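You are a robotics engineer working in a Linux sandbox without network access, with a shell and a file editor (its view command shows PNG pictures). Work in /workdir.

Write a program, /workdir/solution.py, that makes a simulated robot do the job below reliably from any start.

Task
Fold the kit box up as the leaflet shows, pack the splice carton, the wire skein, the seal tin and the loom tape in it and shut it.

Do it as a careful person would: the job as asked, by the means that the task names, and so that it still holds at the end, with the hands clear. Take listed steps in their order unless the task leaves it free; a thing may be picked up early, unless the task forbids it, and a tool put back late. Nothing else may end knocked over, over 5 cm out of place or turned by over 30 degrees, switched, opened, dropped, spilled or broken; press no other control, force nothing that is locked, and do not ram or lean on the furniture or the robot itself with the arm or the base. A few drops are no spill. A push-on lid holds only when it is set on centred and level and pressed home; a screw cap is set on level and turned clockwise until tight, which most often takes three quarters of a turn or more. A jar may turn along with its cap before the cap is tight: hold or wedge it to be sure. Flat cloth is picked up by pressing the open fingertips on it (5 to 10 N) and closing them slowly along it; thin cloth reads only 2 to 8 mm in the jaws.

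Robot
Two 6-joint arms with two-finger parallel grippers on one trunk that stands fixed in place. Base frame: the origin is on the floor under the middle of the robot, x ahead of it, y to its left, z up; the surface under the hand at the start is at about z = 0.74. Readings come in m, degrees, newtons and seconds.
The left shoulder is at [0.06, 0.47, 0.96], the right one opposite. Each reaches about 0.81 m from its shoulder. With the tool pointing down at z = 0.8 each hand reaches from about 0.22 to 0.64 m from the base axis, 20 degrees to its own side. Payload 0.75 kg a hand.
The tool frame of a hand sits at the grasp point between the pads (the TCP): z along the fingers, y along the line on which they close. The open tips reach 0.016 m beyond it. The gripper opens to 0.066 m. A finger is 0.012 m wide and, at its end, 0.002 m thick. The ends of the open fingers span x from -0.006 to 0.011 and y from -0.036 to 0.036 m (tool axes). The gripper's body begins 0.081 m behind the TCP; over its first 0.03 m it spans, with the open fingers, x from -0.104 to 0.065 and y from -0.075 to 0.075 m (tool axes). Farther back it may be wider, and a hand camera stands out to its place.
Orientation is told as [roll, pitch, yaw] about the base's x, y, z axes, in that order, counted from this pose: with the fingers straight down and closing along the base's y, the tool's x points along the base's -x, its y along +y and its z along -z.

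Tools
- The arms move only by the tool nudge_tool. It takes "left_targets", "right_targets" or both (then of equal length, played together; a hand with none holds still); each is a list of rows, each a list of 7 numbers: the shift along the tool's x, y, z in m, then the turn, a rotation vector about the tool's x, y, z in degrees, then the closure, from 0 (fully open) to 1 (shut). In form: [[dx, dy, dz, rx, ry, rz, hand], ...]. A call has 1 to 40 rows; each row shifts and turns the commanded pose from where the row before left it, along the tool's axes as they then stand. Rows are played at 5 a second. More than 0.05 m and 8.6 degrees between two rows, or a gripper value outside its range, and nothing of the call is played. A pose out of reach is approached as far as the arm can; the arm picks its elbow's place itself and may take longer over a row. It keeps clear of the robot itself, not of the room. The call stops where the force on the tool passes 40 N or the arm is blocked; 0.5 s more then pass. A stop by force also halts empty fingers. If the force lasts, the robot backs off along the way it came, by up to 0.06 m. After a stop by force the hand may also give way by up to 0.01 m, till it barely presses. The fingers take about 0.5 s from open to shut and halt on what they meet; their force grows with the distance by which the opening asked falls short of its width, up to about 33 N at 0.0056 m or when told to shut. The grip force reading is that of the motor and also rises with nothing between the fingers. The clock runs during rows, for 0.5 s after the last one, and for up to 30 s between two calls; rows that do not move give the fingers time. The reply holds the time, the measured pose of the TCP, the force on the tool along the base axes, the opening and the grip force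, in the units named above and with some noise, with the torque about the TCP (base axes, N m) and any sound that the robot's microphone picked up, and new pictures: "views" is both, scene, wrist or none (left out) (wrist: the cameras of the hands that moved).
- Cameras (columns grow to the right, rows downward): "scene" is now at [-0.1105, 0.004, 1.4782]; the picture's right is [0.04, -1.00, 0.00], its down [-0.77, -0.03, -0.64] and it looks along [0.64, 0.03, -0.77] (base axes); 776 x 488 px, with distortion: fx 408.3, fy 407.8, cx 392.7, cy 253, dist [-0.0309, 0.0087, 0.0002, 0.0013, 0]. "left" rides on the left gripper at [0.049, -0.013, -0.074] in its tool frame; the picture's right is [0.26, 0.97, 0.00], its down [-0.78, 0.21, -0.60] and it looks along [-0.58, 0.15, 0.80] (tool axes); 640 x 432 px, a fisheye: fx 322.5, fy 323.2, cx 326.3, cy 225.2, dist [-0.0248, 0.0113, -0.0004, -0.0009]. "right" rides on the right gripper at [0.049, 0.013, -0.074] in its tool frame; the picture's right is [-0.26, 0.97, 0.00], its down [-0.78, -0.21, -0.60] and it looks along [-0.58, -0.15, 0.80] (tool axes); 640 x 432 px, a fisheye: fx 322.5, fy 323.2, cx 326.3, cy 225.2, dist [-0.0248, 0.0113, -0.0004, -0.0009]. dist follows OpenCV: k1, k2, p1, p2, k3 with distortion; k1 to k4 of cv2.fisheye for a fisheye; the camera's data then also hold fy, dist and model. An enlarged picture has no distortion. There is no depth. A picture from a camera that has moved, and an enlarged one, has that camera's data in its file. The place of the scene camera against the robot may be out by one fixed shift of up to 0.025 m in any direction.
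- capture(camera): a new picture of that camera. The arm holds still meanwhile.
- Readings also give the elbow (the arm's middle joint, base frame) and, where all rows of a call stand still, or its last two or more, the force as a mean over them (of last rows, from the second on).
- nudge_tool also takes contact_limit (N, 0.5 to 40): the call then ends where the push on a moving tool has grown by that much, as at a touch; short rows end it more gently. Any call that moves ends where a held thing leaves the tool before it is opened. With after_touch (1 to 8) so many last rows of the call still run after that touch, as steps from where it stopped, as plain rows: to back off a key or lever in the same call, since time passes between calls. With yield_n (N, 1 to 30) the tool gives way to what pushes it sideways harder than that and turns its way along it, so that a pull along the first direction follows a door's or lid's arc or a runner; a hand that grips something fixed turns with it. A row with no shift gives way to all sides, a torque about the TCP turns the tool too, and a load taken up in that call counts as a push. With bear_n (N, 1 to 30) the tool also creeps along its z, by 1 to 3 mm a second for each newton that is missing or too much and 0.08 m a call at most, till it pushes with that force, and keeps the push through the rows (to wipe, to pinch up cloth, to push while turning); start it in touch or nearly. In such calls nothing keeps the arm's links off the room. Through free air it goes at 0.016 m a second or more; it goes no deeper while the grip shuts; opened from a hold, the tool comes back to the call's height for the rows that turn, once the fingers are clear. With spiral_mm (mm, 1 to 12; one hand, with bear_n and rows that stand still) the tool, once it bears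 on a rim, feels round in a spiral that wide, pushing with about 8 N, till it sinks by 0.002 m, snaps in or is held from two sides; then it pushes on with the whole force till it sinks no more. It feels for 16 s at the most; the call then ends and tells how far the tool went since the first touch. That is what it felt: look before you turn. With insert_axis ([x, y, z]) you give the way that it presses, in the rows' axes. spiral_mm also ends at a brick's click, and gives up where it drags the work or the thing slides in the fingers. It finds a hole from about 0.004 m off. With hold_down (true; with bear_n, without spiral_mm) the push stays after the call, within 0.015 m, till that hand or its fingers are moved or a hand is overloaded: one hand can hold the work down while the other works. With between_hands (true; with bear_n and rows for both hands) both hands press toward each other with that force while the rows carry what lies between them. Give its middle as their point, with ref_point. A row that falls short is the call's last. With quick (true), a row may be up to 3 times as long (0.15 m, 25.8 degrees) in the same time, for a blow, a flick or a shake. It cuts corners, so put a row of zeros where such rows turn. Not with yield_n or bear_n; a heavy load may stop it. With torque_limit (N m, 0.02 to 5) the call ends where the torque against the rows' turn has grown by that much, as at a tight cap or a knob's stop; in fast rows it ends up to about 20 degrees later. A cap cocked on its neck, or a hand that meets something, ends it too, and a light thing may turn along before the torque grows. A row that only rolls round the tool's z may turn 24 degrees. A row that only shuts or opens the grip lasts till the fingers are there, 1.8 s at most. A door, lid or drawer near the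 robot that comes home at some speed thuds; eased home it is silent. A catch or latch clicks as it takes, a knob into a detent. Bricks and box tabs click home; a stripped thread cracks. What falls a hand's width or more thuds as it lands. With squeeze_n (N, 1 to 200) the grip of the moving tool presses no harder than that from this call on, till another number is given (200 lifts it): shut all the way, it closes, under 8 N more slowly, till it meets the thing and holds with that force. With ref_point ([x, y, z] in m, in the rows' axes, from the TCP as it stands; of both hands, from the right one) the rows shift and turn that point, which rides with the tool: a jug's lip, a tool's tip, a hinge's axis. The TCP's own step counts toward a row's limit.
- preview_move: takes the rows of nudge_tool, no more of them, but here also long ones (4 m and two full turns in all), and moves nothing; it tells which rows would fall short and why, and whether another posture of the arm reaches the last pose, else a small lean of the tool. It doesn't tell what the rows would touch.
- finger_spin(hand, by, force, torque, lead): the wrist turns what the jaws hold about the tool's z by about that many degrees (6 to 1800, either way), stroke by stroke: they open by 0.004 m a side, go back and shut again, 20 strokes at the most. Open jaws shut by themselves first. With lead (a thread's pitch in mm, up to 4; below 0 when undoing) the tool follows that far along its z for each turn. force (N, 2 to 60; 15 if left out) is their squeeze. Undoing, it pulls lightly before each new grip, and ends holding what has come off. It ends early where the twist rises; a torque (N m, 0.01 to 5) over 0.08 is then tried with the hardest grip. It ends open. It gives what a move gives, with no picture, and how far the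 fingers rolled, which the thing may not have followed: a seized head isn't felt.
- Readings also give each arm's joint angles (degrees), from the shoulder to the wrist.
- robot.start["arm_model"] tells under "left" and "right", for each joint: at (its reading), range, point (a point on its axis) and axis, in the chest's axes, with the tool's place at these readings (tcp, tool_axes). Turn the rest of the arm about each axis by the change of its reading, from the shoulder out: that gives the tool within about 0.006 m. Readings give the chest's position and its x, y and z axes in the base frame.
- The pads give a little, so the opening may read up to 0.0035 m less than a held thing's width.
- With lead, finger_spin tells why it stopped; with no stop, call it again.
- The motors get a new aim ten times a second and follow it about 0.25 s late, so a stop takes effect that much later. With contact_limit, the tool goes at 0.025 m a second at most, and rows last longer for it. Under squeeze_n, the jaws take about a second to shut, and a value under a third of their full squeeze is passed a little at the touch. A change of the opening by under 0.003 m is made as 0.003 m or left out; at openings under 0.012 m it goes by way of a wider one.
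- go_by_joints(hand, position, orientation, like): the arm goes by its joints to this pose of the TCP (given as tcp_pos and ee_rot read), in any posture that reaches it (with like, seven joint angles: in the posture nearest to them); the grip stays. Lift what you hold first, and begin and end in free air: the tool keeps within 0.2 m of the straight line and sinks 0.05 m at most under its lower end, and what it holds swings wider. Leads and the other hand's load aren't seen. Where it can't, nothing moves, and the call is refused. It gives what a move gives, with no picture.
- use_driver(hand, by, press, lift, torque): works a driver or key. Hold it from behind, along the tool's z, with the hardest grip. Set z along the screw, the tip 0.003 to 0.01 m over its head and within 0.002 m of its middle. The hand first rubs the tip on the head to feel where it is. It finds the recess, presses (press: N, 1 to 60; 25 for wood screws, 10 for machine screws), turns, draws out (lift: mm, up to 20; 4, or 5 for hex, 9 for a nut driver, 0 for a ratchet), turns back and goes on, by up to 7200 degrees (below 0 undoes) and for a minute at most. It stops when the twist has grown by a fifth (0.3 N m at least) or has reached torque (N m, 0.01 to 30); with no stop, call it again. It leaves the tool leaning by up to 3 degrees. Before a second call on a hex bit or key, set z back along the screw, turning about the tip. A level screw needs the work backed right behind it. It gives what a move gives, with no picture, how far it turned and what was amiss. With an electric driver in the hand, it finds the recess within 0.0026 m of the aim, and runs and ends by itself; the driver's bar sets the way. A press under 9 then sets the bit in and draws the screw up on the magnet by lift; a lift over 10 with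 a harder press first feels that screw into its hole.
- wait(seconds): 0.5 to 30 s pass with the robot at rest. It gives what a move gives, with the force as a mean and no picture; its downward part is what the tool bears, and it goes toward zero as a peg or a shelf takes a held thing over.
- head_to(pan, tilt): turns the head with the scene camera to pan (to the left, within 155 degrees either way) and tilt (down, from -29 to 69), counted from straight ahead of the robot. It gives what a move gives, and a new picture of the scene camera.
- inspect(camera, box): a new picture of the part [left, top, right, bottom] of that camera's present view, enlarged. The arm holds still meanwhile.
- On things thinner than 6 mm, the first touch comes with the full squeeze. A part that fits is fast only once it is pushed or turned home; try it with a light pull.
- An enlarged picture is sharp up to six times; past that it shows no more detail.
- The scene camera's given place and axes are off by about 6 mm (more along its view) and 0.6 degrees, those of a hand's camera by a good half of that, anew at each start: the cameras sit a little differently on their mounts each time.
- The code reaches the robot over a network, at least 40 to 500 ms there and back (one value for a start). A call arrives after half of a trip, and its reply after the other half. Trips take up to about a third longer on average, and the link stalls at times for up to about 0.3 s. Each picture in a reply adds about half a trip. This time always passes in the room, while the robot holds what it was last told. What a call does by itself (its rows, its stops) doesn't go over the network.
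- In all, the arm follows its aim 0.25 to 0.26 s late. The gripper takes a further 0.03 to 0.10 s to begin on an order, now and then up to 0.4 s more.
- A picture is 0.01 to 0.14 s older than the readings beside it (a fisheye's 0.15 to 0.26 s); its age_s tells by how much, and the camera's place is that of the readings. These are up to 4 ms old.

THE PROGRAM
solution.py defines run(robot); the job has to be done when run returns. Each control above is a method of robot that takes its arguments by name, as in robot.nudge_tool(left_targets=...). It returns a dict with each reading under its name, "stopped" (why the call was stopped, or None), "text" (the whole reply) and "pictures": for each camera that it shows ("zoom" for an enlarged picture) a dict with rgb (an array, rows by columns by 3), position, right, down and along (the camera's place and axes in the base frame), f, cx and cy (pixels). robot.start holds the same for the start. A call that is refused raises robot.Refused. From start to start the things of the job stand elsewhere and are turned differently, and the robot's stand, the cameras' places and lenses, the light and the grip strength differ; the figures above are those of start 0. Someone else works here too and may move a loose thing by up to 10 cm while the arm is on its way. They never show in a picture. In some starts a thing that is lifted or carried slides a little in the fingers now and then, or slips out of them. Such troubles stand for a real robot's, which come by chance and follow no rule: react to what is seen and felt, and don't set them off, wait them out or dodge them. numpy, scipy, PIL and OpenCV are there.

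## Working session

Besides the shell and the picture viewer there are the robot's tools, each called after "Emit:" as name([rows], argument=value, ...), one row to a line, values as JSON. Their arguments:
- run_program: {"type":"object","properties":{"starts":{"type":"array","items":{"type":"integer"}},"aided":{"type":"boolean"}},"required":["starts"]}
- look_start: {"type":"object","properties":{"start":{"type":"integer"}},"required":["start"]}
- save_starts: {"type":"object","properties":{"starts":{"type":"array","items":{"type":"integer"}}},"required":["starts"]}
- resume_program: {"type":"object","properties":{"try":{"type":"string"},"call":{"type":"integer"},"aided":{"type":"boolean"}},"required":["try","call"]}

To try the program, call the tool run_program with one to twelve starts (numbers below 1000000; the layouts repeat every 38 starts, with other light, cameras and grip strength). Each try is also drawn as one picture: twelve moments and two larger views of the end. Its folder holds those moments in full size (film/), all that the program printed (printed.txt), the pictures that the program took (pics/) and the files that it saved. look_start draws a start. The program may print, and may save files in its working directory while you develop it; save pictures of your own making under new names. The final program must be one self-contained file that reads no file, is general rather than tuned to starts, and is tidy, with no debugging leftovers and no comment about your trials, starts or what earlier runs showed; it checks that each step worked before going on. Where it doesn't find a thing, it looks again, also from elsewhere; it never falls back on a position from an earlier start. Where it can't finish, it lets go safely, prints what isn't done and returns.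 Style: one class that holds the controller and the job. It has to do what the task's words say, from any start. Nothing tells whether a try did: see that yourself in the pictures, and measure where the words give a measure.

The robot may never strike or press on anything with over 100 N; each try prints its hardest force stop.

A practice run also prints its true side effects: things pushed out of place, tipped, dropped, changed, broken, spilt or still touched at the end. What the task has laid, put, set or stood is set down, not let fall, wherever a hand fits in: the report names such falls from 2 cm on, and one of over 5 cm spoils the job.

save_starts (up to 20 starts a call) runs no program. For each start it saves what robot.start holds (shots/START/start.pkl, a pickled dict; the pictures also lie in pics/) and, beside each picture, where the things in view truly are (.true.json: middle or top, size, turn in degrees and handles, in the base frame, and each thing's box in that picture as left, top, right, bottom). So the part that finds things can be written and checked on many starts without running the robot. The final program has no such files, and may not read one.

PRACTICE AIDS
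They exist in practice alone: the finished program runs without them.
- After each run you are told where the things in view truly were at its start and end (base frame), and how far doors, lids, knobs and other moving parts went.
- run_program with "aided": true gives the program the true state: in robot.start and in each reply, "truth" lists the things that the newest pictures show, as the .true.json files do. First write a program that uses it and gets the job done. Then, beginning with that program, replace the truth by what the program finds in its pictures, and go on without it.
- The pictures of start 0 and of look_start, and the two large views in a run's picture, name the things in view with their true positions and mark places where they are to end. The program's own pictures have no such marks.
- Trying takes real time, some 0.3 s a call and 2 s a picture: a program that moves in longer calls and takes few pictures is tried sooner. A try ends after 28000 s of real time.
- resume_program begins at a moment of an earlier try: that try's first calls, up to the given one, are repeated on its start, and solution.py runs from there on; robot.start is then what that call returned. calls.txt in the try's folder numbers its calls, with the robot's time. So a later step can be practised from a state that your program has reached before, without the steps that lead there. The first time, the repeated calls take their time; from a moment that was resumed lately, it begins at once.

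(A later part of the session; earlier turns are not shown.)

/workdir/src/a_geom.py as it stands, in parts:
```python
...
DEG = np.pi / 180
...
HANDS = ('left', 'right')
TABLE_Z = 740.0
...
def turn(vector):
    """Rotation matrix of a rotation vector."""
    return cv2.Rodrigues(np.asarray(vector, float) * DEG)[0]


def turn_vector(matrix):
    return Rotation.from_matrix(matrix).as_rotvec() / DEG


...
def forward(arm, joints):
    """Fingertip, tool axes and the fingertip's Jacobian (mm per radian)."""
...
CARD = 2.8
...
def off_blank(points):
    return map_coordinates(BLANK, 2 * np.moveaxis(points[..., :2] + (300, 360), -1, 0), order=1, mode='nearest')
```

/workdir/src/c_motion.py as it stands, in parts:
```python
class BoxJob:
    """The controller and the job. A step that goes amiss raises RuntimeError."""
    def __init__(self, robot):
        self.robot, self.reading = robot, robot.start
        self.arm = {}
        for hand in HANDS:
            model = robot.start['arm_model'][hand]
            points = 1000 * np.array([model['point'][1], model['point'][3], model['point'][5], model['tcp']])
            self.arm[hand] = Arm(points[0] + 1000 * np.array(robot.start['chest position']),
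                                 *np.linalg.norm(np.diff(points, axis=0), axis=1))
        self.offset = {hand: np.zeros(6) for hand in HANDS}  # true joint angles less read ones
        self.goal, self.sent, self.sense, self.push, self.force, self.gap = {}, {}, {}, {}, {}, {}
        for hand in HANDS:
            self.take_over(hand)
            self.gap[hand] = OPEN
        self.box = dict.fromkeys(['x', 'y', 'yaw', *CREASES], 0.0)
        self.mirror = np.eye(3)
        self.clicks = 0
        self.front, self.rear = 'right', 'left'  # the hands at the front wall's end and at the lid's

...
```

Emit:
run_program(starts=[23,7,20,28,36,3], aided=true)

```text
start 23: the program ran to its end; ended at 43 s after 22 calls; force stops 0; side effects: none; picture: runs/082_start23/film.png
truly, at the start (base frame, m): kit box middle [0.432, -0.057, 0.741], turned -1.0 degrees; splice carton middle [0.453, -0.357, 0.75], turned 33.0 degrees; kit box inside top [0.432, -0.056, 0.743], turned -1.0 degrees; wire skein middle [0.481, 0.477, 0.749], turned 26.0 degrees; seal tin middle [0.55, -0.429, 0.749], turned 114.0 degrees; loom tape middle [0.636, -0.446, 0.749], turned 163.0 degrees; kit box left back ear middle [0.319, 0.066, 0.741], turned to 0.0 degrees (shut 90.0, open 0.0); kit box back wall middle [0.435, 0.063, 0.741], turned to -0.0 degrees (shut 90.0, open 0.0); kit box left side middle [0.316, -0.054, 0.741], turned to 0.0 degrees (shut 90.0, open 0.0); kit box inner wall middle [0.427, -0.232, 0.741], turned to 0.0 degrees (shut 90.0, open 0.0); kit box left lid wing middle [0.332, 0.185, 0.741], turned to 0.0 degrees (shut 90.0, open 0.0); kit box wall top middle [0.428, -0.206, 0.741], turned to -0.0 degrees (shut 90.0, open 0.0); kit box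 lid middle [0.438, 0.179, 0.741], turned to 0.0 degrees (shut 90.0, open 0.0); kit box left front ear middle [0.313, -0.177, 0.741], turned to -0.0 degrees (shut 90.0, open 0.0); kit box front wall middle [0.429, -0.178, 0.741], turned to -0.0 degrees (shut 90.0, open 0.0); kit box right back ear middle [0.55, 0.06, 0.741], turned to 0.0 degrees (shut 90.0, open 0.0)
truly, at the end (base frame, m): kit box middle [0.432, -0.057, 0.741], turned -1.0 degrees; splice carton middle [0.453, -0.357, 0.75], turned 33.0 degrees; kit box inside top [0.432, -0.056, 0.743], turned -1.0 degrees; wire skein middle [0.481, 0.477, 0.749], turned 26.0 degrees; seal tin middle [0.55, -0.429, 0.749], turned 114.0 degrees; loom tape middle [0.636, -0.446, 0.749], turned 163.0 degrees; kit box inner wall middle [0.427, -0.232, 0.741], turned to 0.0 degrees (shut 90.0, open 0.0); kit box wall top middle [0.428, -0.206, 0.741], turned to -0.0 degrees (shut 90.0, open 0.0); kit box front wall middle [0.429, -0.178, 0.741], turned to -0.0 degrees (shut 90.0, open 0.0); kit box lid flap middle [0.441, 0.29, 0.741], turned to 0.0 degrees (shut 90.0, open 0.0); kit box right front ear middle [0.544, -0.183, 0.741], turned to -0.0 degrees (shut 90.0, open 0.0); kit box left front ear middle [0.313, -0.177, 0.741], turned to -0.0 degrees (shut 90.0, open 0.0); kit box lid middle [0.438, 0.179, 0.741], turned to 0.0 degrees (shut 90.0, open 0.0); kit box left lid wing middle [0.332, 0.185, 0.741], turned to 0.0 degrees (shut 90.0, open 0.0); kit box right lid wing middle [0.544, 0.179, 0.741], turned to 0.0 degrees (shut 90.0, open 0.0); kit box right side middle [0.547, -0.06, 0.741], turned to 0.0 degrees (shut 90.0, open 0.0)
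truly, parts that move: kit box left back ear turns from 90 (shut) to 0 (open) degrees: 0 at the start, 0 to 0 on the way, 0 at the end; kit box back wall turns from 90 (shut) to 0 (open) degrees: -0 at the start, -0 to -0 on the way, -0 at the end; kit box left side turns from 90 (shut) to 0 (open) degrees: 0 at the start, 0 to 0 on the way, 0 at the end; kit box inner wall turns from 90 (shut) to 0 (open) degrees: 0 at the start, 0 to 0 on the way, 0 at the end; kit box left lid wing turns from 90 (shut) to 0 (open) degrees: 0 at the start, 0 to 0 on the way, 0 at the end; kit box wall top turns from 90 (shut) to 0 (open) degrees: -0 at the start, -0 to -0 on the way, -0 at the end; kit box lid turns from 90 (shut) to 0 (open) degrees: 0 at the start, 0 to 0 on the way, 0 at the end; kit box left front ear turns from 90 (shut) to 0 (open) degrees: -0 at the start, -0 to -0 on the way, -0 at the end

start 7: the program ran to its end; ended at 41 s after 22 calls; force stops 0; side effects: none; picture: runs/082_start7/film.png
truly, at the start (base frame, m): kit box middle [0.482, 0.149, 0.741], turned 167.0 degrees; splice carton middle [0.591, -0.21, 0.75], turned -167.0 degrees; kit box inside top [0.481, 0.147, 0.743], turned 167.0 degrees; wire skein middle [0.396, 0.413, 0.749], turned 136.0 degrees; seal tin middle [0.525, -0.34, 0.749], turned 68.0 degrees; loom tape middle [0.363, -0.283, 0.749], turned 13.0 degrees; kit box right side middle [0.369, 0.176, 0.741], turned to 0.0 degrees (shut 90.0, open 0.0); kit box right front ear middle [0.398, 0.295, 0.741], turned to -0.0 degrees (shut 90.0, open 0.0); kit box right back ear middle [0.341, 0.059, 0.741], turned to 0.0 degrees (shut 90.0, open 0.0); kit box front wall middle [0.51, 0.267, 0.741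], turned to -0.0 degrees (shut 90.0, open 0.0); kit box back wall middle [0.453, 0.032, 0.741], turned to 0.0 degrees (shut 90.0, open 0.0); kit box wall top middle [0.516, 0.293, 0.741], turned to 0.0 degrees (shut 90.0, open 0.0); kit box right lid wing middle [0.323, -0.059, 0.741], turned to 0.0 degrees (shut 90.0, open 0.0); kit box lid flap middle [0.401, -0.189, 0.741], turned to 0.0 degrees (shut 90.0, open 0.0); kit box inner wall middle [0.522, 0.319, 0.741], turned to 0.0 degrees (shut 90.0, open 0.0); kit box lid middle [0.427, -0.081, 0.741], turned to 0.0 degrees (shut 90.0, open 0.0)
truly, at the end (base frame, m): kit box middle [0.482, 0.149, 0.741], turned 167.0 degrees; splice carton middle [0.591, -0.21, 0.75], turned -167.0 degrees; kit box inside top [0.481, 0.147, 0.743], turned 167.0 degrees; wire skein middle [0.396, 0.413, 0.749], turned 136.0 degrees; seal tin middle [0.525, -0.34, 0.749], turned 68.0 degrees; loom tape middle [0.363, -0.283, 0.749], turned 13.0 degrees; kit box lid flap middle [0.401, -0.189, 0.741], turned to 0.0 degrees (shut 90.0, open 0.0); kit box inner wall middle [0.522, 0.319, 0.741], turned to 0.0 degrees (shut 90.0, open 0.0); kit box right front ear middle [0.398, 0.295, 0.741], turned to -0.0 degrees (shut 90.0, open 0.0); kit box wall top middle [0.516, 0.293, 0.741], turned to 0.0 degrees (shut 90.0, open 0.0); kit box front wall middle [0.51, 0.267, 0.741], turned to -0.0 degrees (shut 90.0, open 0.0); kit box left lid wing middle [0.529, -0.108, 0.741], turned to 0.0 degrees (shut 90.0, open 0.0); kit box lid middle [0.427, -0.081, 0.741], turned to 0.0 degrees (shut 90.0, open 0.0); kit box left front ear middle [0.623, 0.241, 0.741], turned to -0.0 degrees (shut 90.0, open 0.0); kit box right side middle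 [0.369, 0.176, 0.741], turned to 0.0 degrees (shut 90.0, open 0.0); kit box right lid wing middle [0.323, -0.059, 0.741], turned to 0.0 degrees (shut 90.0, open 0.0)
truly, parts that move: kit box right side turns from 90 (shut) to 0 (open) degrees: 0 at the start, 0 to 0 on the way, 0 at the end; kit box right front ear turns from 90 (shut) to 0 (open) degrees: -0 at the start, -0 to -0 on the way, -0 at the end; kit box right back ear turns from 90 (shut) to 0 (open) degrees: 0 at the start, 0 to 0 on the way, 0 at the end; kit box front wall turns from 90 (shut) to 0 (open) degrees: -0 at the start, -0 to -0 on the way, -0 at the end; kit box back wall turns from 90 (shut) to 0 (open) degrees: 0 at the start, 0 to 0 on the way, 0 at the end; kit box wall top turns from 90 (shut) to 0 (open) degrees: 0 at the start, 0 to 0 on the way, 0 at the end; kit box right lid wing turns from 90 (shut) to 0 (open) degrees: 0 at the start, 0 to 0 on the way, 0 at the end; kit box lid flap turns from 90 (shut) to 0 (open) degrees: 0 at the start, 0 to 0 on the way, 0 at the end

start 20: the program ran to its end; ended at 42 s after 22 calls; force stops 0; side effects: none; picture: runs/082_start20/film.png
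truly, at the start (base frame, m): kit box middle [0.363, 0.013, 0.741], turned 20.0 degrees; splice carton middle [0.351, -0.427, 0.75], turned -143.0 degrees; kit box inside top [0.362, 0.015, 0.743], turned 20.0 degrees; wire skein middle [0.363, 0.453, 0.749], turned 68.0 degrees; seal tin middle [0.287, -0.22, 0.749], turned -70.0 degrees; loom tape middle [0.522, -0.259, 0.749], turned 163.0 degrees; kit box back wall middle [0.321, 0.127, 0.741], turned to 0.0 degrees (shut 90.0, open 0.0); kit box inner wall middle [0.422, -0.151, 0.741], turned to 0.0 degrees (shut 90.0, open 0.0); kit box wall top middle [0.413, -0.126, 0.741], turned to 0.0 degrees (shut 90.0, open 0.0); kit box left front ear middle [0.296, -0.141, 0.741], turned to -0.0 degrees (shut 90.0, open 0.0); kit box front wall middle [0.404, -0.1, 0.741], turned to -0.0 degrees (shut 90.0, open 0.0); kit box left back ear middle [0.213, 0.087, 0.741], turned to 0.0 degrees (shut 90.0, open 0.0); kit box left side middle [0.254, -0.026, 0.741], turned to 0.0 degrees (shut 90.0, open 0.0); kit box right back ear middle [0.43, 0.166, 0.741], turned to 0.0 degrees (shut 90.0, open 0.0); kit box right side middle [0.471, 0.053, 0.741], turned to 0.0 degrees (shut 90.0, open 0.0); kit box lid middle [0.282, 0.236, 0.741], turned to 0.0 degrees (shut 90.0, open 0.0)
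truly, at the end (base frame, m): kit box middle [0.363, 0.013, 0.741], turned 20.0 degrees; splice carton middle [0.351, -0.427, 0.75], turned -143.0 degrees; kit box inside top [0.362, 0.015, 0.743], turned 20.0 degrees; wire skein middle [0.363, 0.453, 0.749], turned 68.0 degrees; seal tin middle [0.287, -0.22, 0.749], turned -70.0 degrees; loom tape middle [0.522, -0.259, 0.749], turned 163.0 degrees; kit box inner wall middle [0.422, -0.151, 0.741], turned to 0.0 degrees (shut 90.0, open 0.0); kit box right lid wing middle [0.38, 0.275, 0.741], turned to 0.0 degrees (shut 90.0, open 0.0); kit box lid flap middle [0.244, 0.34, 0.741], turned to 0.0 degrees (shut 90.0, open 0.0); kit box wall top middle [0.413, -0.126, 0.741], turned to 0.0 degrees (shut 90.0, open 0.0); kit box left front ear middle [0.296, -0.141, 0.741], turned to -0.0 degrees (shut 90.0, open 0.0); kit box front wall middle [0.404, -0.1, 0.741], turned to -0.0 degrees (shut 90.0, open 0.0); kit box lid middle [0.282, 0.236, 0.741], turned to 0.0 degrees (shut 90.0, open 0.0); kit box right front ear middle [0.513, -0.062, 0.741], turned to -0.0 degrees (shut 90.0, open 0.0); kit box right back ear middle [0.43, 0.166, 0.741], turned to 0.0 degrees (shut 90.0, open 0.0); kit box back wall middle [0.321, 0.127, 0.741], turned to 0.0 degrees (shut 90.0, open 0.0)
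truly, parts that move: kit box back wall turns from 90 (shut) to 0 (open) degrees: 0 at the start, 0 to 0 on the way, 0 at the end; kit box inner wall turns from 90 (shut) to 0 (open) degrees: 0 at the start, 0 to 0 on the way, 0 at the end; kit box wall top turns from 90 (shut) to 0 (open) degrees: 0 at the start, 0 to 0 on the way, 0 at the end; kit box left front ear turns from 90 (shut) to 0 (open) degrees: -0 at the start, -0 to -0 on the way, -0 at the end; kit box front wall turns from 90 (shut) to 0 (open) degrees: -0 at the start, -0 to -0 on the way, -0 at the end; kit box left back ear turns from 90 (shut) to 0 (open) degrees: 0 at the start, 0 to 0 on the way, 0 at the end; kit box left side turns from 90 (shut) to 0 (open) degrees: 0 at the start, 0 to 0 on the way, 0 at the end; kit box right back ear turns from 90 (shut) to 0 (open) degrees: 0 at the start, 0 to 0 on the way, 0 at the end

start 28: the program ran to its end; ended at 48 s after 22 calls; force stops 0; side effects: none; picture: runs/082_start28/film.png
truly, at the start (base frame, m): kit box middle [0.442, -0.145, 0.741], turned 1.0 degrees; splice carton middle [0.615, -0.229, 0.75], turned -100.0 degrees; kit box inside top [0.442, -0.144, 0.743], turned 1.0 degrees; wire skein middle [0.453, 0.33, 0.749], turned -85.0 degrees; seal tin middle [0.414, -0.513, 0.749], turned 64.0 degrees; loom tape middle [0.559, -0.406, 0.749], turned 152.0 degrees; kit box left front ear middle [0.329, -0.27, 0.741], turned to -0.0 degrees (shut 90.0, open 0.0); kit box inner wall middle [0.445, -0.32, 0.741], turned to 0.0 degrees (shut 90.0, open 0.0); kit box wall top middle [0.445, -0.293, 0.741], turned to -0.0 degrees (shut 90.0, open 0.0); kit box front wall middle [0.444, -0.266, 0.741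], turned to -0.0 degrees (shut 90.0, open 0.0); kit box left back ear middle [0.324, -0.027, 0.741], turned to 0.0 degrees (shut 90.0, open 0.0); kit box left lid wing middle [0.331, 0.092, 0.741], turned to 0.0 degrees (shut 90.0, open 0.0); kit box left side middle [0.326, -0.148, 0.741], turned to 0.0 degrees (shut 90.0, open 0.0); kit box back wall middle [0.439, -0.025, 0.741], turned to -0.0 degrees (shut 90.0, open 0.0); kit box lid middle [0.437, 0.091, 0.741], turned to 0.0 degrees (shut 90.0, open 0.0); kit box right front ear middle [0.56, -0.265, 0.741], turned to -0.0 degrees (shut 90.0, open 0.0)
truly, at the end (base frame, m): kit box middle [0.442, -0.145, 0.741], turned 1.0 degrees; splice carton middle [0.615, -0.229, 0.75], turned -100.0 degrees; kit box inside top [0.442, -0.144, 0.743], turned 1.0 degrees; wire skein middle [0.453, 0.33, 0.749], turned -85.0 degrees; seal tin middle [0.414, -0.513, 0.749], turned 64.0 degrees; loom tape middle [0.559, -0.406, 0.749], turned 152.0 degrees; kit box lid flap middle [0.435, 0.202, 0.741], turned to 0.0 degrees (shut 90.0, open 0.0); kit box inner wall middle [0.445, -0.32, 0.741], turned to 0.0 degrees (shut 90.0, open 0.0); kit box wall top middle [0.445, -0.293, 0.741], turned to -0.0 degrees (shut 90.0, open 0.0); kit box front wall middle [0.444, -0.266, 0.741], turned to -0.0 degrees (shut 90.0, open 0.0); kit box left front ear middle [0.329, -0.27, 0.741], turned to -0.0 degrees (shut 90.0, open 0.0); kit box right front ear middle [0.56, -0.265, 0.741], turned to -0.0 degrees (shut 90.0, open 0.0); kit box lid middle [0.437, 0.091, 0.741], turned to 0.0 degrees (shut 90.0, open 0.0); kit box left lid wing middle [0.331, 0.092, 0.741], turned to 0.0 degrees (shut 90.0, open 0.0); kit box right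 lid wing middle [0.543, 0.096, 0.741], turned to 0.0 degrees (shut 90.0, open 0.0); kit box left side middle [0.326, -0.148, 0.741], turned to 0.0 degrees (shut 90.0, open 0.0)
truly, parts that move: kit box left front ear turns from 90 (shut) to 0 (open) degrees: -0 at the start, -0 to -0 on the way, -0 at the end; kit box inner wall turns from 90 (shut) to 0 (open) degrees: 0 at the start, 0 to 0 on the way, 0 at the end; kit box wall top turns from 90 (shut) to 0 (open) degrees: -0 at the start, -0 to -0 on the way, -0 at the end; kit box front wall turns from 90 (shut) to 0 (open) degrees: -0 at the start, -0 to -0 on the way, -0 at the end; kit box left back ear turns from 90 (shut) to 0 (open) degrees: 0 at the start, 0 to 0 on the way, 0 at the end; kit box left lid wing turns from 90 (shut) to 0 (open) degrees: 0 at the start, 0 to 0 on the way, 0 at the end; kit box left side turns from 90 (shut) to 0 (open) degrees: 0 at the start, 0 to 0 on the way, 0 at the end; kit box back wall turns from 90 (shut) to 0 (open) degrees: -0 at the start, -0 to -0 on the way, -0 at the end

start 36: the program ran to its end; ended at 41 s after 22 calls; force stops 0; side effects: none; picture: runs/082_start36/film.png
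truly, at the start (base frame, m): kit box middle [0.382, -0.076, 0.741], turned -6.0 degrees; splice carton middle [0.529, -0.389, 0.75], turned -26.0 degrees; kit box inside top [0.382, -0.074, 0.743], turned -6.0 degrees; wire skein middle [0.523, 0.442, 0.749], turned 47.0 degrees; seal tin middle [0.653, -0.502, 0.749], turned -150.0 degrees; loom tape middle [0.381, -0.337, 0.749], turned 140.0 degrees; kit box back wall middle [0.394, 0.044, 0.741], turned to -0.0 degrees (shut 90.0, open 0.0); kit box left back ear middle [0.28, 0.056, 0.741], turned to 0.0 degrees (shut 90.0, open 0.0); kit box lid middle [0.406, 0.159, 0.741], turned to 0.0 degrees (shut 90.0, open 0.0); kit box left side middle [0.267, -0.064, 0.741], turned to 0.0 degrees (shut 90.0, open 0.0); kit box left lid wing middle [0.301, 0.173, 0.741], turned to 0.0 degrees (shut 90.0, open 0.0); kit box right back ear middle [0.509, 0.032, 0.741], turned to 0.0 degrees (shut 90.0, open 0.0); kit box inner wall middle [0.364, -0.25, 0.741], turned to 0.0 degrees (shut 90.0, open 0.0); kit box wall top middle [0.367, -0.223, 0.741], turned to -0.0 degrees (shut 90.0, open 0.0); kit box right lid wing middle [0.512, 0.152, 0.741], turned to 0.0 degrees (shut 90.0, open 0.0); kit box right side middle [0.497, -0.088, 0.741], turned to 0.0 degrees (shut 90.0, open 0.0)
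truly, at the end (base frame, m): kit box middle [0.382, -0.076, 0.741], turned -6.0 degrees; splice carton middle [0.529, -0.389, 0.75], turned -26.0 degrees; kit box inside top [0.382, -0.074, 0.743], turned -6.0 degrees; wire skein middle [0.523, 0.442, 0.749], turned 47.0 degrees; seal tin middle [0.653, -0.502, 0.749], turned -150.0 degrees; loom tape middle [0.381, -0.337, 0.749], turned 140.0 degrees; kit box lid flap middle [0.418, 0.27, 0.741], turned to 0.0 degrees (shut 90.0, open 0.0); kit box lid middle [0.406, 0.159, 0.741], turned to 0.0 degrees (shut 90.0, open 0.0); kit box right lid wing middle [0.512, 0.152, 0.741], turned to 0.0 degrees (shut 90.0, open 0.0); kit box left lid wing middle [0.301, 0.173, 0.741], turned to 0.0 degrees (shut 90.0, open 0.0); kit box inner wall middle [0.364, -0.25, 0.741], turned to 0.0 degrees (shut 90.0, open 0.0); kit box wall top middle [0.367, -0.223, 0.741], turned to -0.0 degrees (shut 90.0, open 0.0); kit box right front ear middle [0.484, -0.209, 0.741], turned to -0.0 degrees (shut 90.0, open 0.0); kit box front wall middle [0.37, -0.196, 0.741], turned to -0.0 degrees (shut 90.0, open 0.0); kit box back wall middle [0.394, 0.044, 0.741], turned to -0.0 degrees (shut 90.0, open 0.0); kit box right back ear middle [0.509, 0.032, 0.741], turned to 0.0 degrees (shut 90.0, open 0.0)
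truly, parts that move: kit box back wall turns from 90 (shut) to 0 (open) degrees: -0 at the start, -0 to -0 on the way, -0 at the end; kit box left back ear turns from 90 (shut) to 0 (open) degrees: 0 at the start, 0 to 0 on the way, 0 at the end; kit box lid turns from 90 (shut) to 0 (open) degrees: 0 at the start, 0 to 0 on the way, 0 at the end; kit box left side turns from 90 (shut) to 0 (open) degrees: 0 at the start, 0 to 0 on the way, 0 at the end; kit box left lid wing turns from 90 (shut) to 0 (open) degrees: 0 at the start, 0 to 0 on the way, 0 at the end; kit box right back ear turns from 90 (shut) to 0 (open) degrees: 0 at the start, 0 to 0 on the way, 0 at the end; kit box inner wall turns from 90 (shut) to 0 (open) degrees: 0 at the start, 0 to 0 on the way, 0 at the end; kit box wall top turns from 90 (shut) to 0 (open) degrees: -0 at the start, -0 to -0 on the way, -0 at the end

start 3: the program ran to its end; ended at 44 s after 22 calls; force stops 0; side effects: none; picture: runs/082_start3/film.png
truly, at the start (base frame, m): kit box middle [0.385, -0.066, 0.741], turned 2.0 degrees; splice carton middle [0.488, -0.397, 0.75], turned -96.0 degrees; kit box inside top [0.385, -0.065, 0.743], turned 2.0 degrees; wire skein middle [0.47, 0.417, 0.749], turned 0.0 degrees; seal tin middle [0.518, -0.3, 0.749], turned -93.0 degrees; loom tape middle [0.258, -0.342, 0.749], turned 41.0 degrees; kit box back wall middle [0.38, 0.054, 0.741], turned to -0.0 degrees (shut 90.0, open 0.0); kit box left back ear middle [0.265, 0.049, 0.741], turned to 0.0 degrees (shut 90.0, open 0.0); kit box lid middle [0.375, 0.17, 0.741], turned to 0.0 degrees (shut 90.0, open 0.0); kit box left lid wing middle [0.269, 0.169, 0.741], turned to 0.0 degrees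 (shut 90.0, open 0.0); kit box right back ear middle [0.495, 0.058, 0.741], turned to 0.0 degrees (shut 90.0, open 0.0); kit box left side middle [0.269, -0.071, 0.741], turned to 0.0 degrees (shut 90.0, open 0.0); kit box right lid wing middle [0.481, 0.177, 0.741], turned to 0.0 degrees (shut 90.0, open 0.0); kit box right side middle [0.5, -0.062, 0.741], turned to 0.0 degrees (shut 90.0, open 0.0); kit box inner wall middle [0.392, -0.241, 0.741], turned to 0.0 degrees (shut 90.0, open 0.0); kit box lid flap middle [0.371, 0.281, 0.741], turned to 0.0 degrees (shut 90.0, open 0.0)
truly, at the end (base frame, m): kit box middle [0.385, -0.066, 0.741], turned 2.0 degrees; splice carton middle [0.488, -0.397, 0.75], turned -96.0 degrees; kit box inside top [0.385, -0.065, 0.743], turned 2.0 degrees; wire skein middle [0.47, 0.417, 0.749], turned 0.0 degrees; seal tin middle [0.518, -0.3, 0.749], turned -93.0 degrees; loom tape middle [0.258, -0.342, 0.749], turned 41.0 degrees; kit box lid flap middle [0.371, 0.281, 0.741], turned to 0.0 degrees (shut 90.0, open 0.0); kit box right lid wing middle [0.481, 0.177, 0.741], turned to 0.0 degrees (shut 90.0, open 0.0); kit box lid middle [0.375, 0.17, 0.741], turned to 0.0 degrees (shut 90.0, open 0.0); kit box inner wall middle [0.392, -0.241, 0.741], turned to 0.0 degrees (shut 90.0, open 0.0); kit box left lid wing middle [0.269, 0.169, 0.741], turned to 0.0 degrees (shut 90.0, open 0.0); kit box wall top middle [0.391, -0.214, 0.741], turned to -0.0 degrees (shut 90.0, open 0.0); kit box front wall middle [0.39, -0.187, 0.741], turned to -0.0 degrees (shut 90.0, open 0.0); kit box right front ear middle [0.505, -0.184, 0.741], turned to -0.0 degrees (shut 90.0, open 0.0); kit box right back ear middle [0.495, 0.058,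 0.741], turned to 0.0 degrees (shut 90.0, open 0.0); kit box back wall middle [0.38, 0.054, 0.741], turned to -0.0 degrees (shut 90.0, open 0.0)
truly, parts that move: kit box back wall turns from 90 (shut) to 0 (open) degrees: -0 at the start, -0 to -0 on the way, -0 at the end; kit box left back ear turns from 90 (shut) to 0 (open) degrees: 0 at the start, 0 to 0 on the way, 0 at the end; kit box lid turns from 90 (shut) to 0 (open) degrees: 0 at the start, 0 to 0 on the way, 0 at the end; kit box left lid wing turns from 90 (shut) to 0 (open) degrees: 0 at the start, 0 to 0 on the way, 0 at the end; kit box right back ear turns from 90 (shut) to 0 (open) degrees: 0 at the start, 0 to 0 on the way, 0 at the end; kit box left side turns from 90 (shut) to 0 (open) degrees: 0 at the start, 0 to 0 on the way, 0 at the end; kit box right lid wing turns from 90 (shut) to 0 (open) degrees: 0 at the start, 0 to 0 on the way, 0 at the end; kit box right side turns from 90 (shut) to 0 (open) degrees: 0 at the start, 0 to 0 on the way, 0 at the end
```

```bash
cd /workdir; ls -l --time-style=full-iso runs/082*/survey.pkl | cut -c24-100; df -h /workdir | tail -1; python3 - <<'E'
import pickle,glob,cv2,numpy as np
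S=[pickle.load(open(f,'rb')) for f in sorted(glob.glob('runs/082*/survey.pkl'))]
a=[cv2.resize(s['scene']['rgb'],(520,327),interpolation=cv2.INTER_AREA) for s in S]
top=np.vstack([np.hstack(a[:3]),np.hstack(a[3:])])
rows=[np.hstack([cv2.resize(s['items'][n]['rgb'][63:423,128:648],(260,180),interpolation=cv2.INTER_AREA) if n in s['items'] else np.zeros((180,260,3),'u1') for s in S]) for n in ('splice carton','wire skein','seal tin','loom tape')]
cv2.imwrite('dev/m.png',np.vstack([top]+rows)[...,::-1])
E
```

```text
t 31716936 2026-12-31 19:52:43.497612955 +0000 runs/082_start20/survey.pkl
t 31716971 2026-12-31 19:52:44.429613000 +0000 runs/082_start23/survey.pkl
t 31716927 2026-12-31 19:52:48.489613194 +0000 runs/082_start28/survey.pkl
t 31717015 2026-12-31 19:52:45.565613054 +0000 runs/082_start3/survey.pkl
t 31716974 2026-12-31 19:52:55.873613547 +0000 runs/082_start36/survey.pkl
t 31716920 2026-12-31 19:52:56.221613564 +0000 runs/082_start7/survey.pkl
/dev/vda        252G  2.6G   79G   4% /
```

View /workdir/dev/m.png

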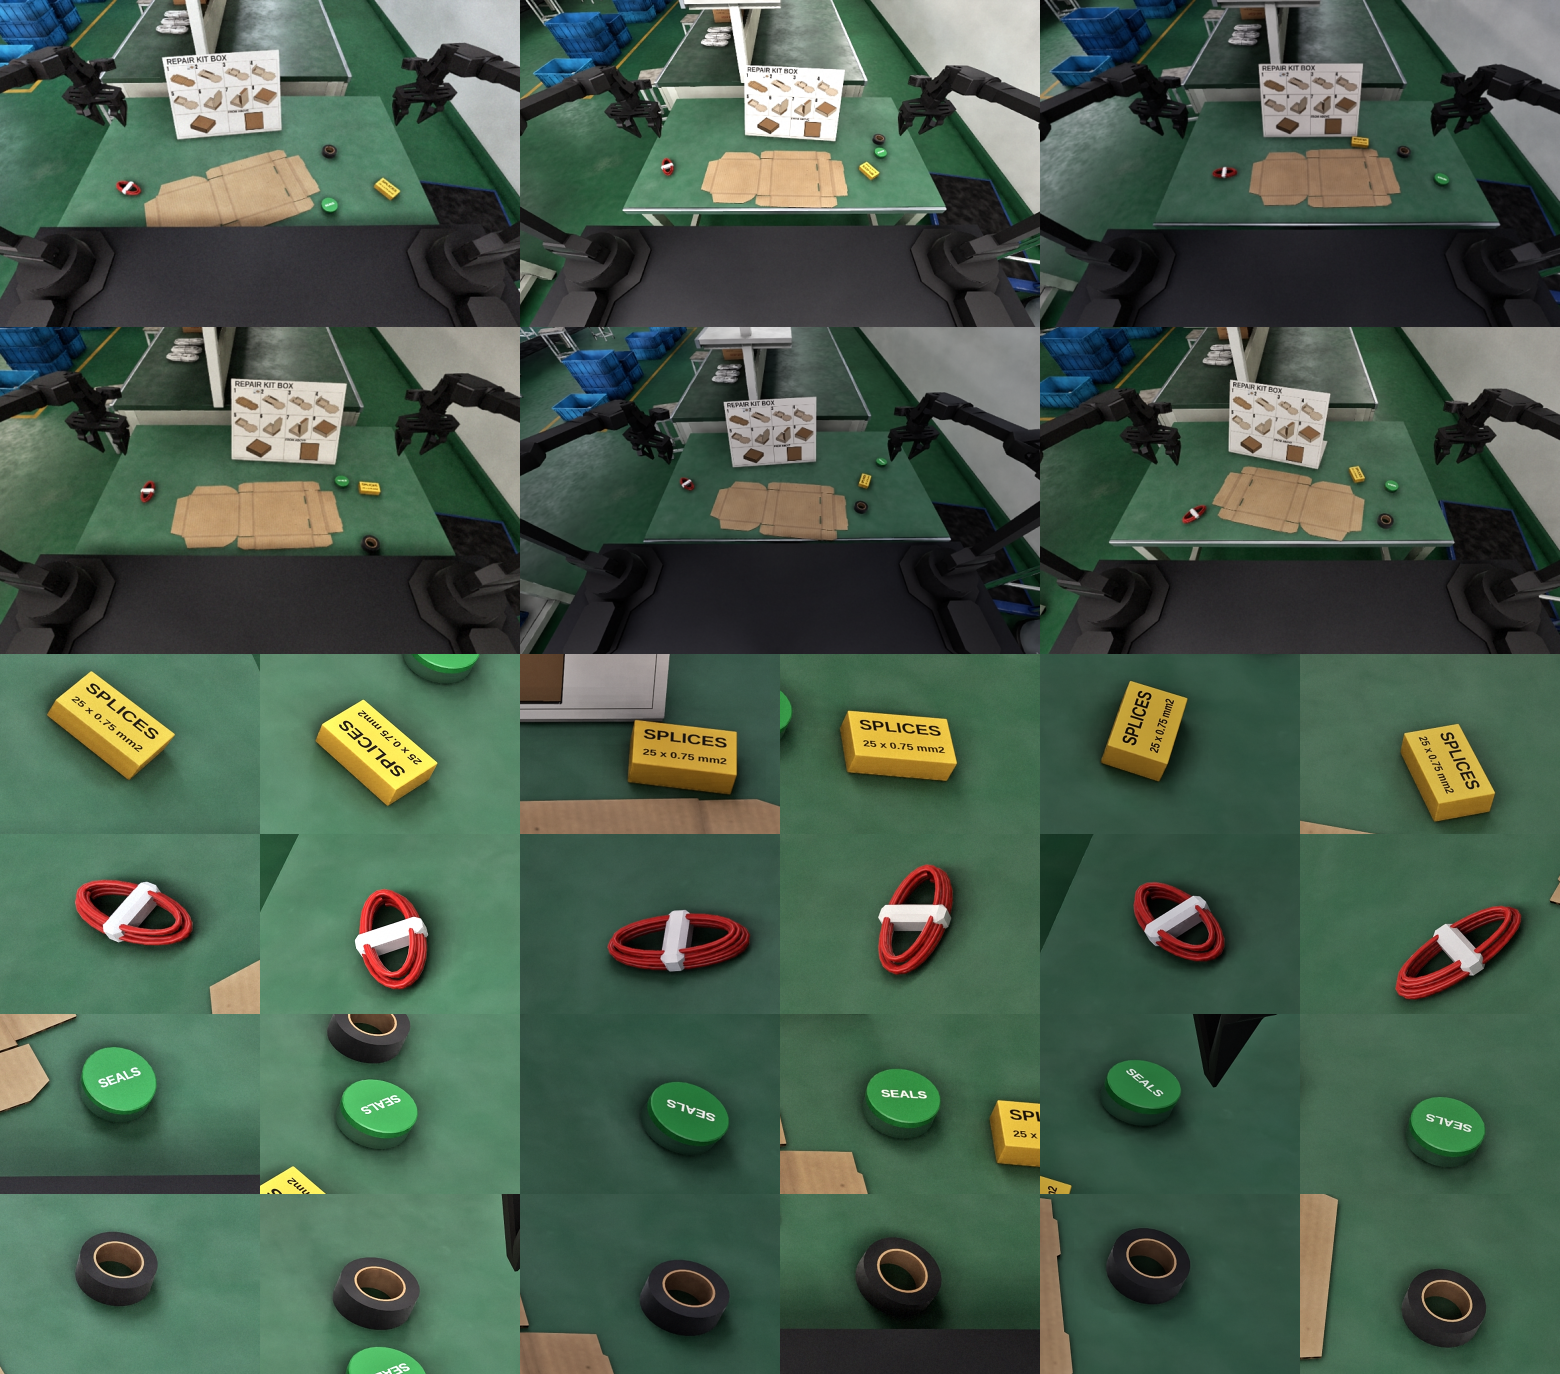

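```bash
cd /workdir; cat > src/b_vision.py <<'E'


# ------------------------------------------------------------------------------------ pictures

View = namedtuple('View', 'picture position axes')  # axes: the picture's right and down, and the line of sight
CELL = 3.0
GRID = np.moveaxis(np.mgrid[150:900:CELL, -750:750:CELL, 0:1][..., 0], 0, -1)  # the table, seen from above


def as_told(picture):
    axes = Rotation.from_matrix(np.transpose([picture[key] for key in ('right', 'down', 'along')])).as_matrix()
    return View(picture, 1000 * np.array(picture['position']), axes)


def project(view, points):
    """Pixels of points in a picture of the scene camera, or in an enlarged one."""
    lens, seen = view.picture, (points - view.position) @ view.axes
    flat = seen[..., :2] / np.maximum(seen[..., 2:], 1)
    if 'dist' in lens:
        square = (flat ** 2).sum(-1, keepdims=True)
        flat = flat * (1 + square * (lens['dist'][0] + square * lens['dist'][1]))
    return flat * (lens['f'], lens.get('fy', lens['f'])) + (lens['cx'], lens['cy'])


def rays(lens, pixels):
    """Lines of sight, in the camera's axes, of a hand's camera or an enlarged picture."""
    flat = (pixels - (lens['cx'], lens['cy'])) / (lens['f'], lens.get('fy', lens['f']))
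    if lens.get('model') == 'fisheye' and len(flat):
        flat = cv2.fisheye.undistortPoints(flat[:, None], np.eye(3), np.array(lens['dist']))[:, 0]
    return np.c_[flat, np.ones(len(flat))]


def sample(image, pixels):
    return map_coordinates(image, [pixels[..., 1], pixels[..., 0]], order=1)


def from_above(view, image, height=0):
    return cv2.remap(image.astype('f4'), project(view, GRID + (TABLE_Z + height) * Z).astype('f4'), None, cv2.INTER_LINEAR)


def tints(picture):
    """Brightness, and the logarithms of red and of blue over green."""
    red, green, blue = np.moveaxis(cv2.GaussianBlur(picture['rgb'].astype('f4'), (0, 0), 0.7) + 10, -1, 0)
    return np.maximum(red, green) - 10, np.log(red / green), np.log(blue / green)
E
cat > dev/env.py <<'E'
import glob,pickle,json,sys,time
exec(''.join(open(f).read() for f in sorted(glob.glob('/workdir/src/[a-x]_*.py'))))
np.set_printoptions(precision=2,suppress=True,linewidth=200)
def surveys():
    for f in sorted(glob.glob('/workdir/runs/082*/survey.pkl')): yield int(f.split('start')[1].split('/')[0]),pickle.load(open(f,'rb'))
def shots():
    for s in range(38): yield s,pickle.load(open(f'/workdir/shots/{s}/start.pkl','rb')),json.load(open(f'/workdir/shots/{s}/pics/000_scene.true.json'))['things']
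POSE=np.array(json.load(open('/workdir/dev/true_pose.json')))*(1000,1000,1/DEG)
def show(ims,cols,w=None):
    ims=[np.clip(i,0,255).astype('u1') for i in ims]; ims=[np.dstack([i]*3) if i.ndim==2 else i for i in ims]
    w=w or ims[0].shape[1]; h=w*ims[0].shape[0]//ims[0].shape[1]; ims=[cv2.resize(i,(w,h),interpolation=cv2.INTER_AREA) for i in ims]
    ims+=[ims[0]*0]*(-len(ims)%cols); cv2.imwrite('/workdir/dev/m.png',np.vstack([np.hstack(ims[i:i+cols]) for i in range(0,len(ims),cols)])[...,::-1])
E
python3 - <<'E'
exec(open('dev/env.py').read())
R={}
def add(k,t,px): R.setdefault(k,[]).append([np.median(sample(c,px)) for c in t])
for s,d,T in shots():
    p=d['pictures']['scene']; t=tints(p); v,r,b=t
    for k,m in dict(card=(r>0)&(r<.4)&(b<-.1)&(b>-.6)&(v>90),table=(r<-.25)&(r>-.7)&(v>70),yellow=(b<-.7)&(r>-.1)&(r<.5)&(v>100),red=(r>.8)&(v>70),robot=(v<45)&(abs(r)<.2),white=(v>150)&(abs(r)<.12)&(abs(b)<.12)).items():
        m=m&(np.abs(np.mgrid[:488,:776][1]-388)<250)
        if m.sum()>10: R.setdefault(k,[]).append([np.median(c[m]) for c in t])
    for h in HANDS:
        v,r,b=t=tints(d['pictures'][h])
        for k,m in dict(wcard=(r>0)&(r<.4)&(b<-.1)&(b>-.6)&(v>90),wtable=(r<-.2)&(r>-.7)&(v>70)).items():
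            if m.sum()>3000: R.setdefault(k,[]).append([np.median(c[m]) for c in t])
for s,S in surveys():
    t=v,r,b=tints(S['items']['seal tin']); tb=[np.median(c) for c in t]; m=(r<tb[1]-.25)&(v>tb[0]*1.1); print(s,np.array(tb),np.array([np.median(c[m]) for c in t]),m.sum())
    t=v,r,b=tints(S['items']['loom tape']); m=(r>-.15)&(v<80); m[:130]=m[350:]=0; m[:,:250]=m[:,530:]=0; print('     tape',np.median(v),np.percentile(v[m],[10,50,90]),np.percentile(r[m],[10,50,90]))
for k,v in R.items(): print(k,len(v),np.min(v,0),np.median(v,0),np.max(v,0))
E
```

```text
20 [118.8   -0.35  -0.19] [181.4   -0.79  -0.53] 13165
     tape 134.42607 [31.51 58.66 67.68] [-0.01  0.03  0.09]
23 [135.    -0.36  -0.22] [189.86  -0.79  -0.57] 10905
     tape 133.97548 [23.18 66.93 77.51] [-0.01  0.02  0.06]
28 [81.69 -0.43 -0.19] [119.92  -0.97  -0.63] 12213
     tape 84.06258 [11.47 37.79 50.06] [-0.03  0.02  0.32]
3 [103.9   -0.36  -0.28] [145.86  -0.89  -0.68] 10853
     tape 73.21257 [10.7  34.96 49.35] [-0.01  0.04  0.16]
36 [82.39 -0.42 -0.19] [120.87  -0.89  -0.59] 9649
     tape 83.08595 [18.   29.24 51.48] [-0.01  0.02  0.31]
7 [99.78 -0.35 -0.23] [139.54  -0.81  -0.6 ] 11077
     tape 100.83368 [34.04 39.18 64.45] [0.   0.04 0.29]
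card 38 [142.6    0.04  -0.34] [179.61   0.19  -0.26] [222.41   0.23  -0.14]
table 38 [83.13 -0.53 -0.35] [106.76  -0.38  -0.24] [130.08  -0.27  -0.15]
yellow 38 [130.07   0.05  -0.89] [187.93   0.18  -0.82] [225.12   0.31  -0.78]
red 38 [84.02  0.97 -0.19] [123.98   1.09  -0.08] [164.88   1.21  -0.02]
robot 38 [24.34 -0.12 -0.13] [35.59  0.04  0.03] [39.92  0.17  0.14]
white 38 [164.14  -0.08  -0.1 ] [204.8    0.03  -0.03] [231.4    0.11   0.04]
wcard 75 [126.24   0.05  -0.37] [181.46   0.19  -0.27] [230.99   0.3   -0.13]
wtable 76 [75.49 -0.54 -0.34] [106.67  -0.35  -0.24] [154.24  -0.25  -0.09]
```

```bash
cd /workdir; python3 - <<'E'
s=open('src/b_vision.py').read()
s=s[:s.index("def tints")]+'''def colours(picture):
    """Masks of the things' colours. The green table sets the exposure and the white balance."""
    red, green, blue = np.moveaxis(cv2.GaussianBlur(picture['rgb'].astype('f4'), (0, 0), 0.7) + 10, -1, 0)
    table = (red < 0.82 * green) & (red > 0.55 * green) & (blue < green) & (green > 65)
    if table.any():
        gain = [np.median(green[table] / channel[table]) for channel in (red, blue)]
        red, blue = red * gain[0] * 0.69, blue * gain[1] * 0.8
    light = np.maximum(red, green) / (np.median(green[table]) if table.any() else 115)
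    warm, cool = np.log(red / green), np.log(blue / green)
    return {'light': light,
            'table': (warm < -0.2) & (warm > -0.58) & (cool < 0) & (cool > -0.4),
            'card': (warm > -0.02) & (warm < 0.6) & (warm - cool > 0.22) & (cool > -0.56) & (light > 0.4),
            'white': (abs(warm - 0.03) < 0.12) & (abs(cool) < 0.12) & (light > 1.2),
            'dark': (warm > -0.17) & (cool > -0.15) & (light < 0.75),
            'yellow': (warm > -0.1) & (warm < 0.6) & (cool < -0.58) & (light > 0.7),
            'red': warm > 0.65,
            'green': (warm < -0.62) & (cool < -0.42) & (light > 0.9)}


def card_edges(picture, count=250):
    """Lines of sight to places where the card's face ends against the table."""
    masks = colours(picture)
    red = cv2.GaussianBlur(picture['rgb'][..., 0], (0, 0), 1)
    rows, columns = np.nonzero(cv2.Canny(red, 30, 60, L2gradient=True))
    inward = np.c_[cv2.Sobel(red, cv2.CV_32F, 1, 0, ksize=7)[rows, columns], cv2.Sobel(red, cv2.CV_32F, 0, 1, ksize=7)[rows, columns]]
    inward /= np.linalg.norm(inward, axis=1, keepdims=True) + 1
    pixels = np.c_[columns, rows]
    found = np.all([sample(mask.astype('f4'), pixels + step * inward) > 0.5 for mask, steps in
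                    ((masks['card'] & (masks['light'] > 0.9), (3, 7, 12)), (masks['table'], (-9, -13))) for step in steps], axis=0)
    return rays(picture, pixels[found][::found.sum() // count + 1])


def onto_plane(position, directions, height):
    return position + directions * ((TABLE_Z + height - position[..., 2:]) / np.minimum(directions[..., 2:], -0.05))


def find_blank(view):
    """Place and turn of the flat blank in a picture of the whole table, and how much of it is seen there."""
    card = from_above(view, colours(view.picture)['card'])
    patch = np.moveaxis(np.mgrid[-130:131, -130:131, 0:1][..., 0], 0, -1) * CELL
    fits = []
    for yaw in range(-180, 180, 4):
        off = off_blank(patch @ turn(Z * yaw))
        score = cv2.filter2D(card, -1, (2.0 * (off < 0) - (off < 15)) / (off < 0).sum(), borderType=cv2.BORDER_CONSTANT)
        fits.append((score.max(), *GRID.reshape(-1, 3)[score.argmax(), :2], yaw))
    return max(fits)


def robust_fit(misses, spread, scales):
    """Values, expected within spread of zero, that make misses(values) small; each round forgives less."""
    values = np.zeros(len(spread))
    for scale in scales:
        miss = misses(values)
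        slopes = np.array([misses(values + step) - miss for step in np.diag(spread) / 20]) * 20
        weighed = slopes / (1 + (miss / scale) ** 2) ** 2 / (6 * scale) ** 2
        values -= spread * np.linalg.solve(weighed @ slopes.T + np.eye(len(spread)), weighed @ miss + values / spread)
    return values, misses(values)
'''
open('src/b_vision.py','w').write(s)
E
cat > src/d_look.py <<'E'

    # --------------------------------------------------------------------------------- looking

    def scene_view(self, picture):
        told = as_told(picture)
        return View(picture, told.position + self.mount['scene'][:3], turn(self.mount['scene'][3:]) @ told.axes)

    def hand_view(self, hand, picture, joints):
        tip, axes, _ = forward(self.arm[hand], joints + self.offset[hand])
        return View(picture, tip + axes @ self.mount[hand][:3], axes @ turn(self.mount[hand][3:]))

    def fit_errors(self, scene, shots, place):
        """Finds the joints' and the cameras' errors with which all pictures show the blank's outline in one place."""
        edges = {hand: [card_edges(picture) for picture, _ in shots[hand]] for hand in HANDS}
        lines = [card_edges(scene, 1000), *edges['left'], *edges['right']]
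        told = {}
        for hand in HANDS:
            poses = [(as_told(picture), *forward(self.arm[hand], joints)) for picture, joints in shots[hand]]
            told[hand] = np.median([np.r_[(view.position - tip) @ axes, turn_vector(axes.T @ view.axes)]
                                    for view, tip, axes, _ in poses], axis=0)

        def misses(values):
            moved, (self.mount['scene'], *errors) = place + values[:3], values[3:].reshape(5, 6)
            views = [self.scene_view(scene)]
            for hand, offset, mount in zip(HANDS, errors[::2], errors[1::2]):
                self.offset[hand], self.mount[hand] = offset, told[hand] + mount
                views += [self.hand_view(hand, *shot) for shot in shots[hand]]
            points = [onto_plane(view.position, seen @ view.axes.T, CARD) for view, seen in zip(views, lines)]
            blur = [np.ones(len(points[0]))] + [np.maximum(((on - view.position) ** 2).sum(1) / 250 ** 2, 1)
                                                for view, on in zip(views[1:], points[1:])]
            return off_blank((np.vstack(points) - moved * (1, 1, 0)) @ turn(Z * moved[2])) / np.concatenate(blur)

        spread = np.array([40, 40, 4] + [15, 15, 15, 0.6, 0.6, 0.6] + [1, 1, 1.2, 3, 3, 3, 3, 3, 4, 0.4, 0.4, 0.4] * 2)
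        values, miss = robust_fit(misses, spread, np.r_[np.geomspace(50, 1.5, 14), 1.5, 1.5])
        if np.median(abs(miss)) > 1.2:
            raise RuntimeError('the pictures of the blank do not agree')
        return place + values[:3]
E
sed -i "s/        self.goal, self.sent, self.sense/        self.mount = {'scene': np.zeros(6)}  # shift and turn: the scene camera's error, the others' place on the tool\n&/" src/c_motion.py
cat > dev/t.py <<'E'
exec(open('dev/env.py').read())
class R: pass
out={}
for s,S in surveys():
    R.start=S['start']; j=BoxJob(R); t0=time.time()
    sc,*place=find_blank(j.scene_view(S['scene'])); t1=time.time()
    sh={h:[w[h][::-1] for w in S['wrist']] for h in HANDS}
    pa=j.fit_errors(S['blank'],sh,np.array(place)); offa=dict(j.offset); t1=time.time()
    p=j.fit_errors(S['blank'],{h:sh[h][:10] for h in HANDS},np.array(place))
    print(s,'%.2f'%sc,np.array(place)-POSE[s],'->',p-POSE[s],pa-POSE[s],'t %.1f'%(time.time()-t1),'scene',j.mount['scene']); out[s]=(j.offset,j.mount,p)
    for h in HANDS:
        E=[]
        for pic,q in sh[h]:
            v=j.hand_view(h,pic,q); L=card_edges(pic,600); tip=forward(j.arm[h],q+j.offset[h])[0]
            f=lambda w:off_blank((onto_plane(tip+w[:3]+turn(w[3:])@(v.position-tip),L@(turn(w[3:])@v.axes).T,CARD)-p*(1,1,0))@turn(Z*p[2]))
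            w,m=robust_fit(f,np.array([5,5,5,.5,.5,.5]),[4,3,2,1,1]); E.append(np.r_[w[:3],len(L)])
        E=np.array(E); print('   ',h,j.offset[h],j.mount[h][:3],'rms',np.sqrt((E[:10,:3]**2).mean(0)),'n',E[:10,3].min(),'held',*[e.round(1) for e in E[10:13,:3]])
pickle.dump(out,open('dev/cal.pkl','wb'))
E
python3 dev/t.py
```

```text
20 0.89 [18.38  7.57 -0.04] -> [ 6.66 -0.93 -0.09] [ 6.31 -1.54 -0.24] t 1.9 scene [-5.27 -6.76 -4.8   0.06 -0.02 -0.36]
    left [ 0.48  0.05 -0.3  -2.25 -2.12  1.59] [ 48.37  -9.72 -89.32] rms [0.17 0.43 0.37] n 309.0 held [ 0.1 -0.8  0.2] [-0.6  0.7 -0.5] [-0.7  0.4 -0.2]
    right [ 0.09 -0.08 -0.18 -0.76 -1.19  0.58] [ 48.61  12.39 -93.23] rms [0.23 0.33 0.28] n 339.0 held [-0.  -0.2 -0.1] [-0.   0.7 -0.1] [-0.   0.5 -0.2]
23 0.97 [-2.74  9.47  1.44] -> [2.96 7.6  0.72] [4.58 6.73 0.75] t 1.9 scene [ 1.01 -3.53  1.72 -0.07 -0.3   0.38]
    left [ 1.61  0.22 -0.34 -2.21  2.11 -3.05] [ 43.52 -13.38 -84.5 ] rms [0.32 0.61 0.45] n 305.0 held [-0.   0.4 -0.3] [ 0.7  0.5 -0.8] [ 0.8  0.7 -0.7]
    right [ 0.04 -0.12 -0.08  2.95 -2.63 -1.16] [ 43.67  11.14 -89.76] rms [0.46 0.49 0.47] n 306.0 held [0.1 0.1 0. ] [-0.3  0.2 -0.2] [-0.3 -0.4  0. ]
28 0.95 [ -9.75 -19.62  -1.19] -> [6.48 8.1  0.79] [3.05 7.57 0.84] t 2.0 scene [18.22 15.76 -6.99  0.19 -0.13  0.78]
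    left [-0.4   0.04  0.15  4.13  0.76 -0.94] [ 47.98 -11.3  -92.05] rms [0.41 0.67 0.52] n 340.0 held [-0.   0.2  0.2] [-0.  -0.7  0.4] [ 0.1 -0.7 -0. ]
    right [ 2.05  0.05  0.47 -2.69 -5.27  2.07] [ 47.32  17.47 -94.46] rms [0.38 1.2  0.49] n 314.0 held [0.3 2.1 0.3] [-1.1  1.4  1.9] [-0.6  1.8  2.4]
3 0.95 [ 5.3   3.42 -2.37] -> [-2.32  1.74 -0.28] [-2.61 -0.03 -0.41] t 1.9 scene [-13.11   0.76   2.06  -0.2   -0.19   0.  ]
    left [-0.58 -0.16  0.19  1.07 -0.1   0.74] [ 46.95 -12.64 -93.85] rms [0.46 0.38 0.27] n 327.0 held [-0.1 -0.6 -0.4] [ 0.3  0.5 -0.9] [0.2 0.3 0.2]
    right [-0.22 -0.02 -0.24  0.71  1.56  1.85] [ 49.07  12.81 -94.81] rms [0.44 0.36 0.37] n 328.0 held [0.3 0.6 0.1] [ 0.4  0.4 -0.2] [-0.   1.5 -0.6]
36 0.97 [19.96  9.86  1.82] -> [ 2.19 -1.07 -0.87] [ 1.28 -3.56 -1.06] t 1.9 scene [-15.73  -7.61   8.03   0.39   0.03  -0.92]
    left [-2.21  0.07  0.31  3.8  -4.05  7.81] [ 47.14 -14.53 -92.86] rms [0.71 0.64 0.44] n 356.0 held [-1.  -1.  -0.4] [ 0.3  0.7 -0.3] [ 0.5 -1.1  1.1]
    right [-0.85  0.19 -0.51  0.49  1.98 -0.43] [ 46.67  12.98 -90.87] rms [0.58 0.65 0.39] n 319.0 held [0.  0.  0.1] [ 0.5  0.6 -0.3] [-0.4  1.5 -0.3]
7 0.96 [-19.63 -11.16   1.4 ] -> [-4.45  2.17  0.24] [-6.48  3.87  0.53] t 2.0 scene [ 2.77 12.56  9.19 -0.05 -0.37  0.21]
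    left [ 0.79  0.15  0.07 -0.84  1.81 -0.29] [ 47.78 -14.37 -87.12] rms [0.33 0.53 0.59] n 310.0 held [ 0.7  0.7 -0.6] [-0.5 -1.   0.8] [ 0.1 -0.7  0.5]
    right [ 0.16 -0.05 -0.02  0.98  0.14  0.37] [ 45.66  16.32 -90.77] rms [0.23 0.27 0.22] n 320.0 held [ 0.   0.3 -0.3] [-0.6 -0.   0.5] [-0.7  0.3 -0.8]
```

```bash
cd /workdir; python3 - <<'E'
exec(open('dev/env.py').read())
ims=[]
for s,S in surveys():
    if s in(23,36):
        for h in HANDS:
            P=[w[h][1] for w in S['wrist'][:10]]
            if s==23: ims.append(P[2]['rgb'])
            m=np.median([colours(p)['light'] for p in P],0)*128; ims.append(cv2.resize(m[150:366,160:480],(640,432),interpolation=cv2.INTER_CUBIC))
show(ims,3,520)
E
```

```text
(no output)
```

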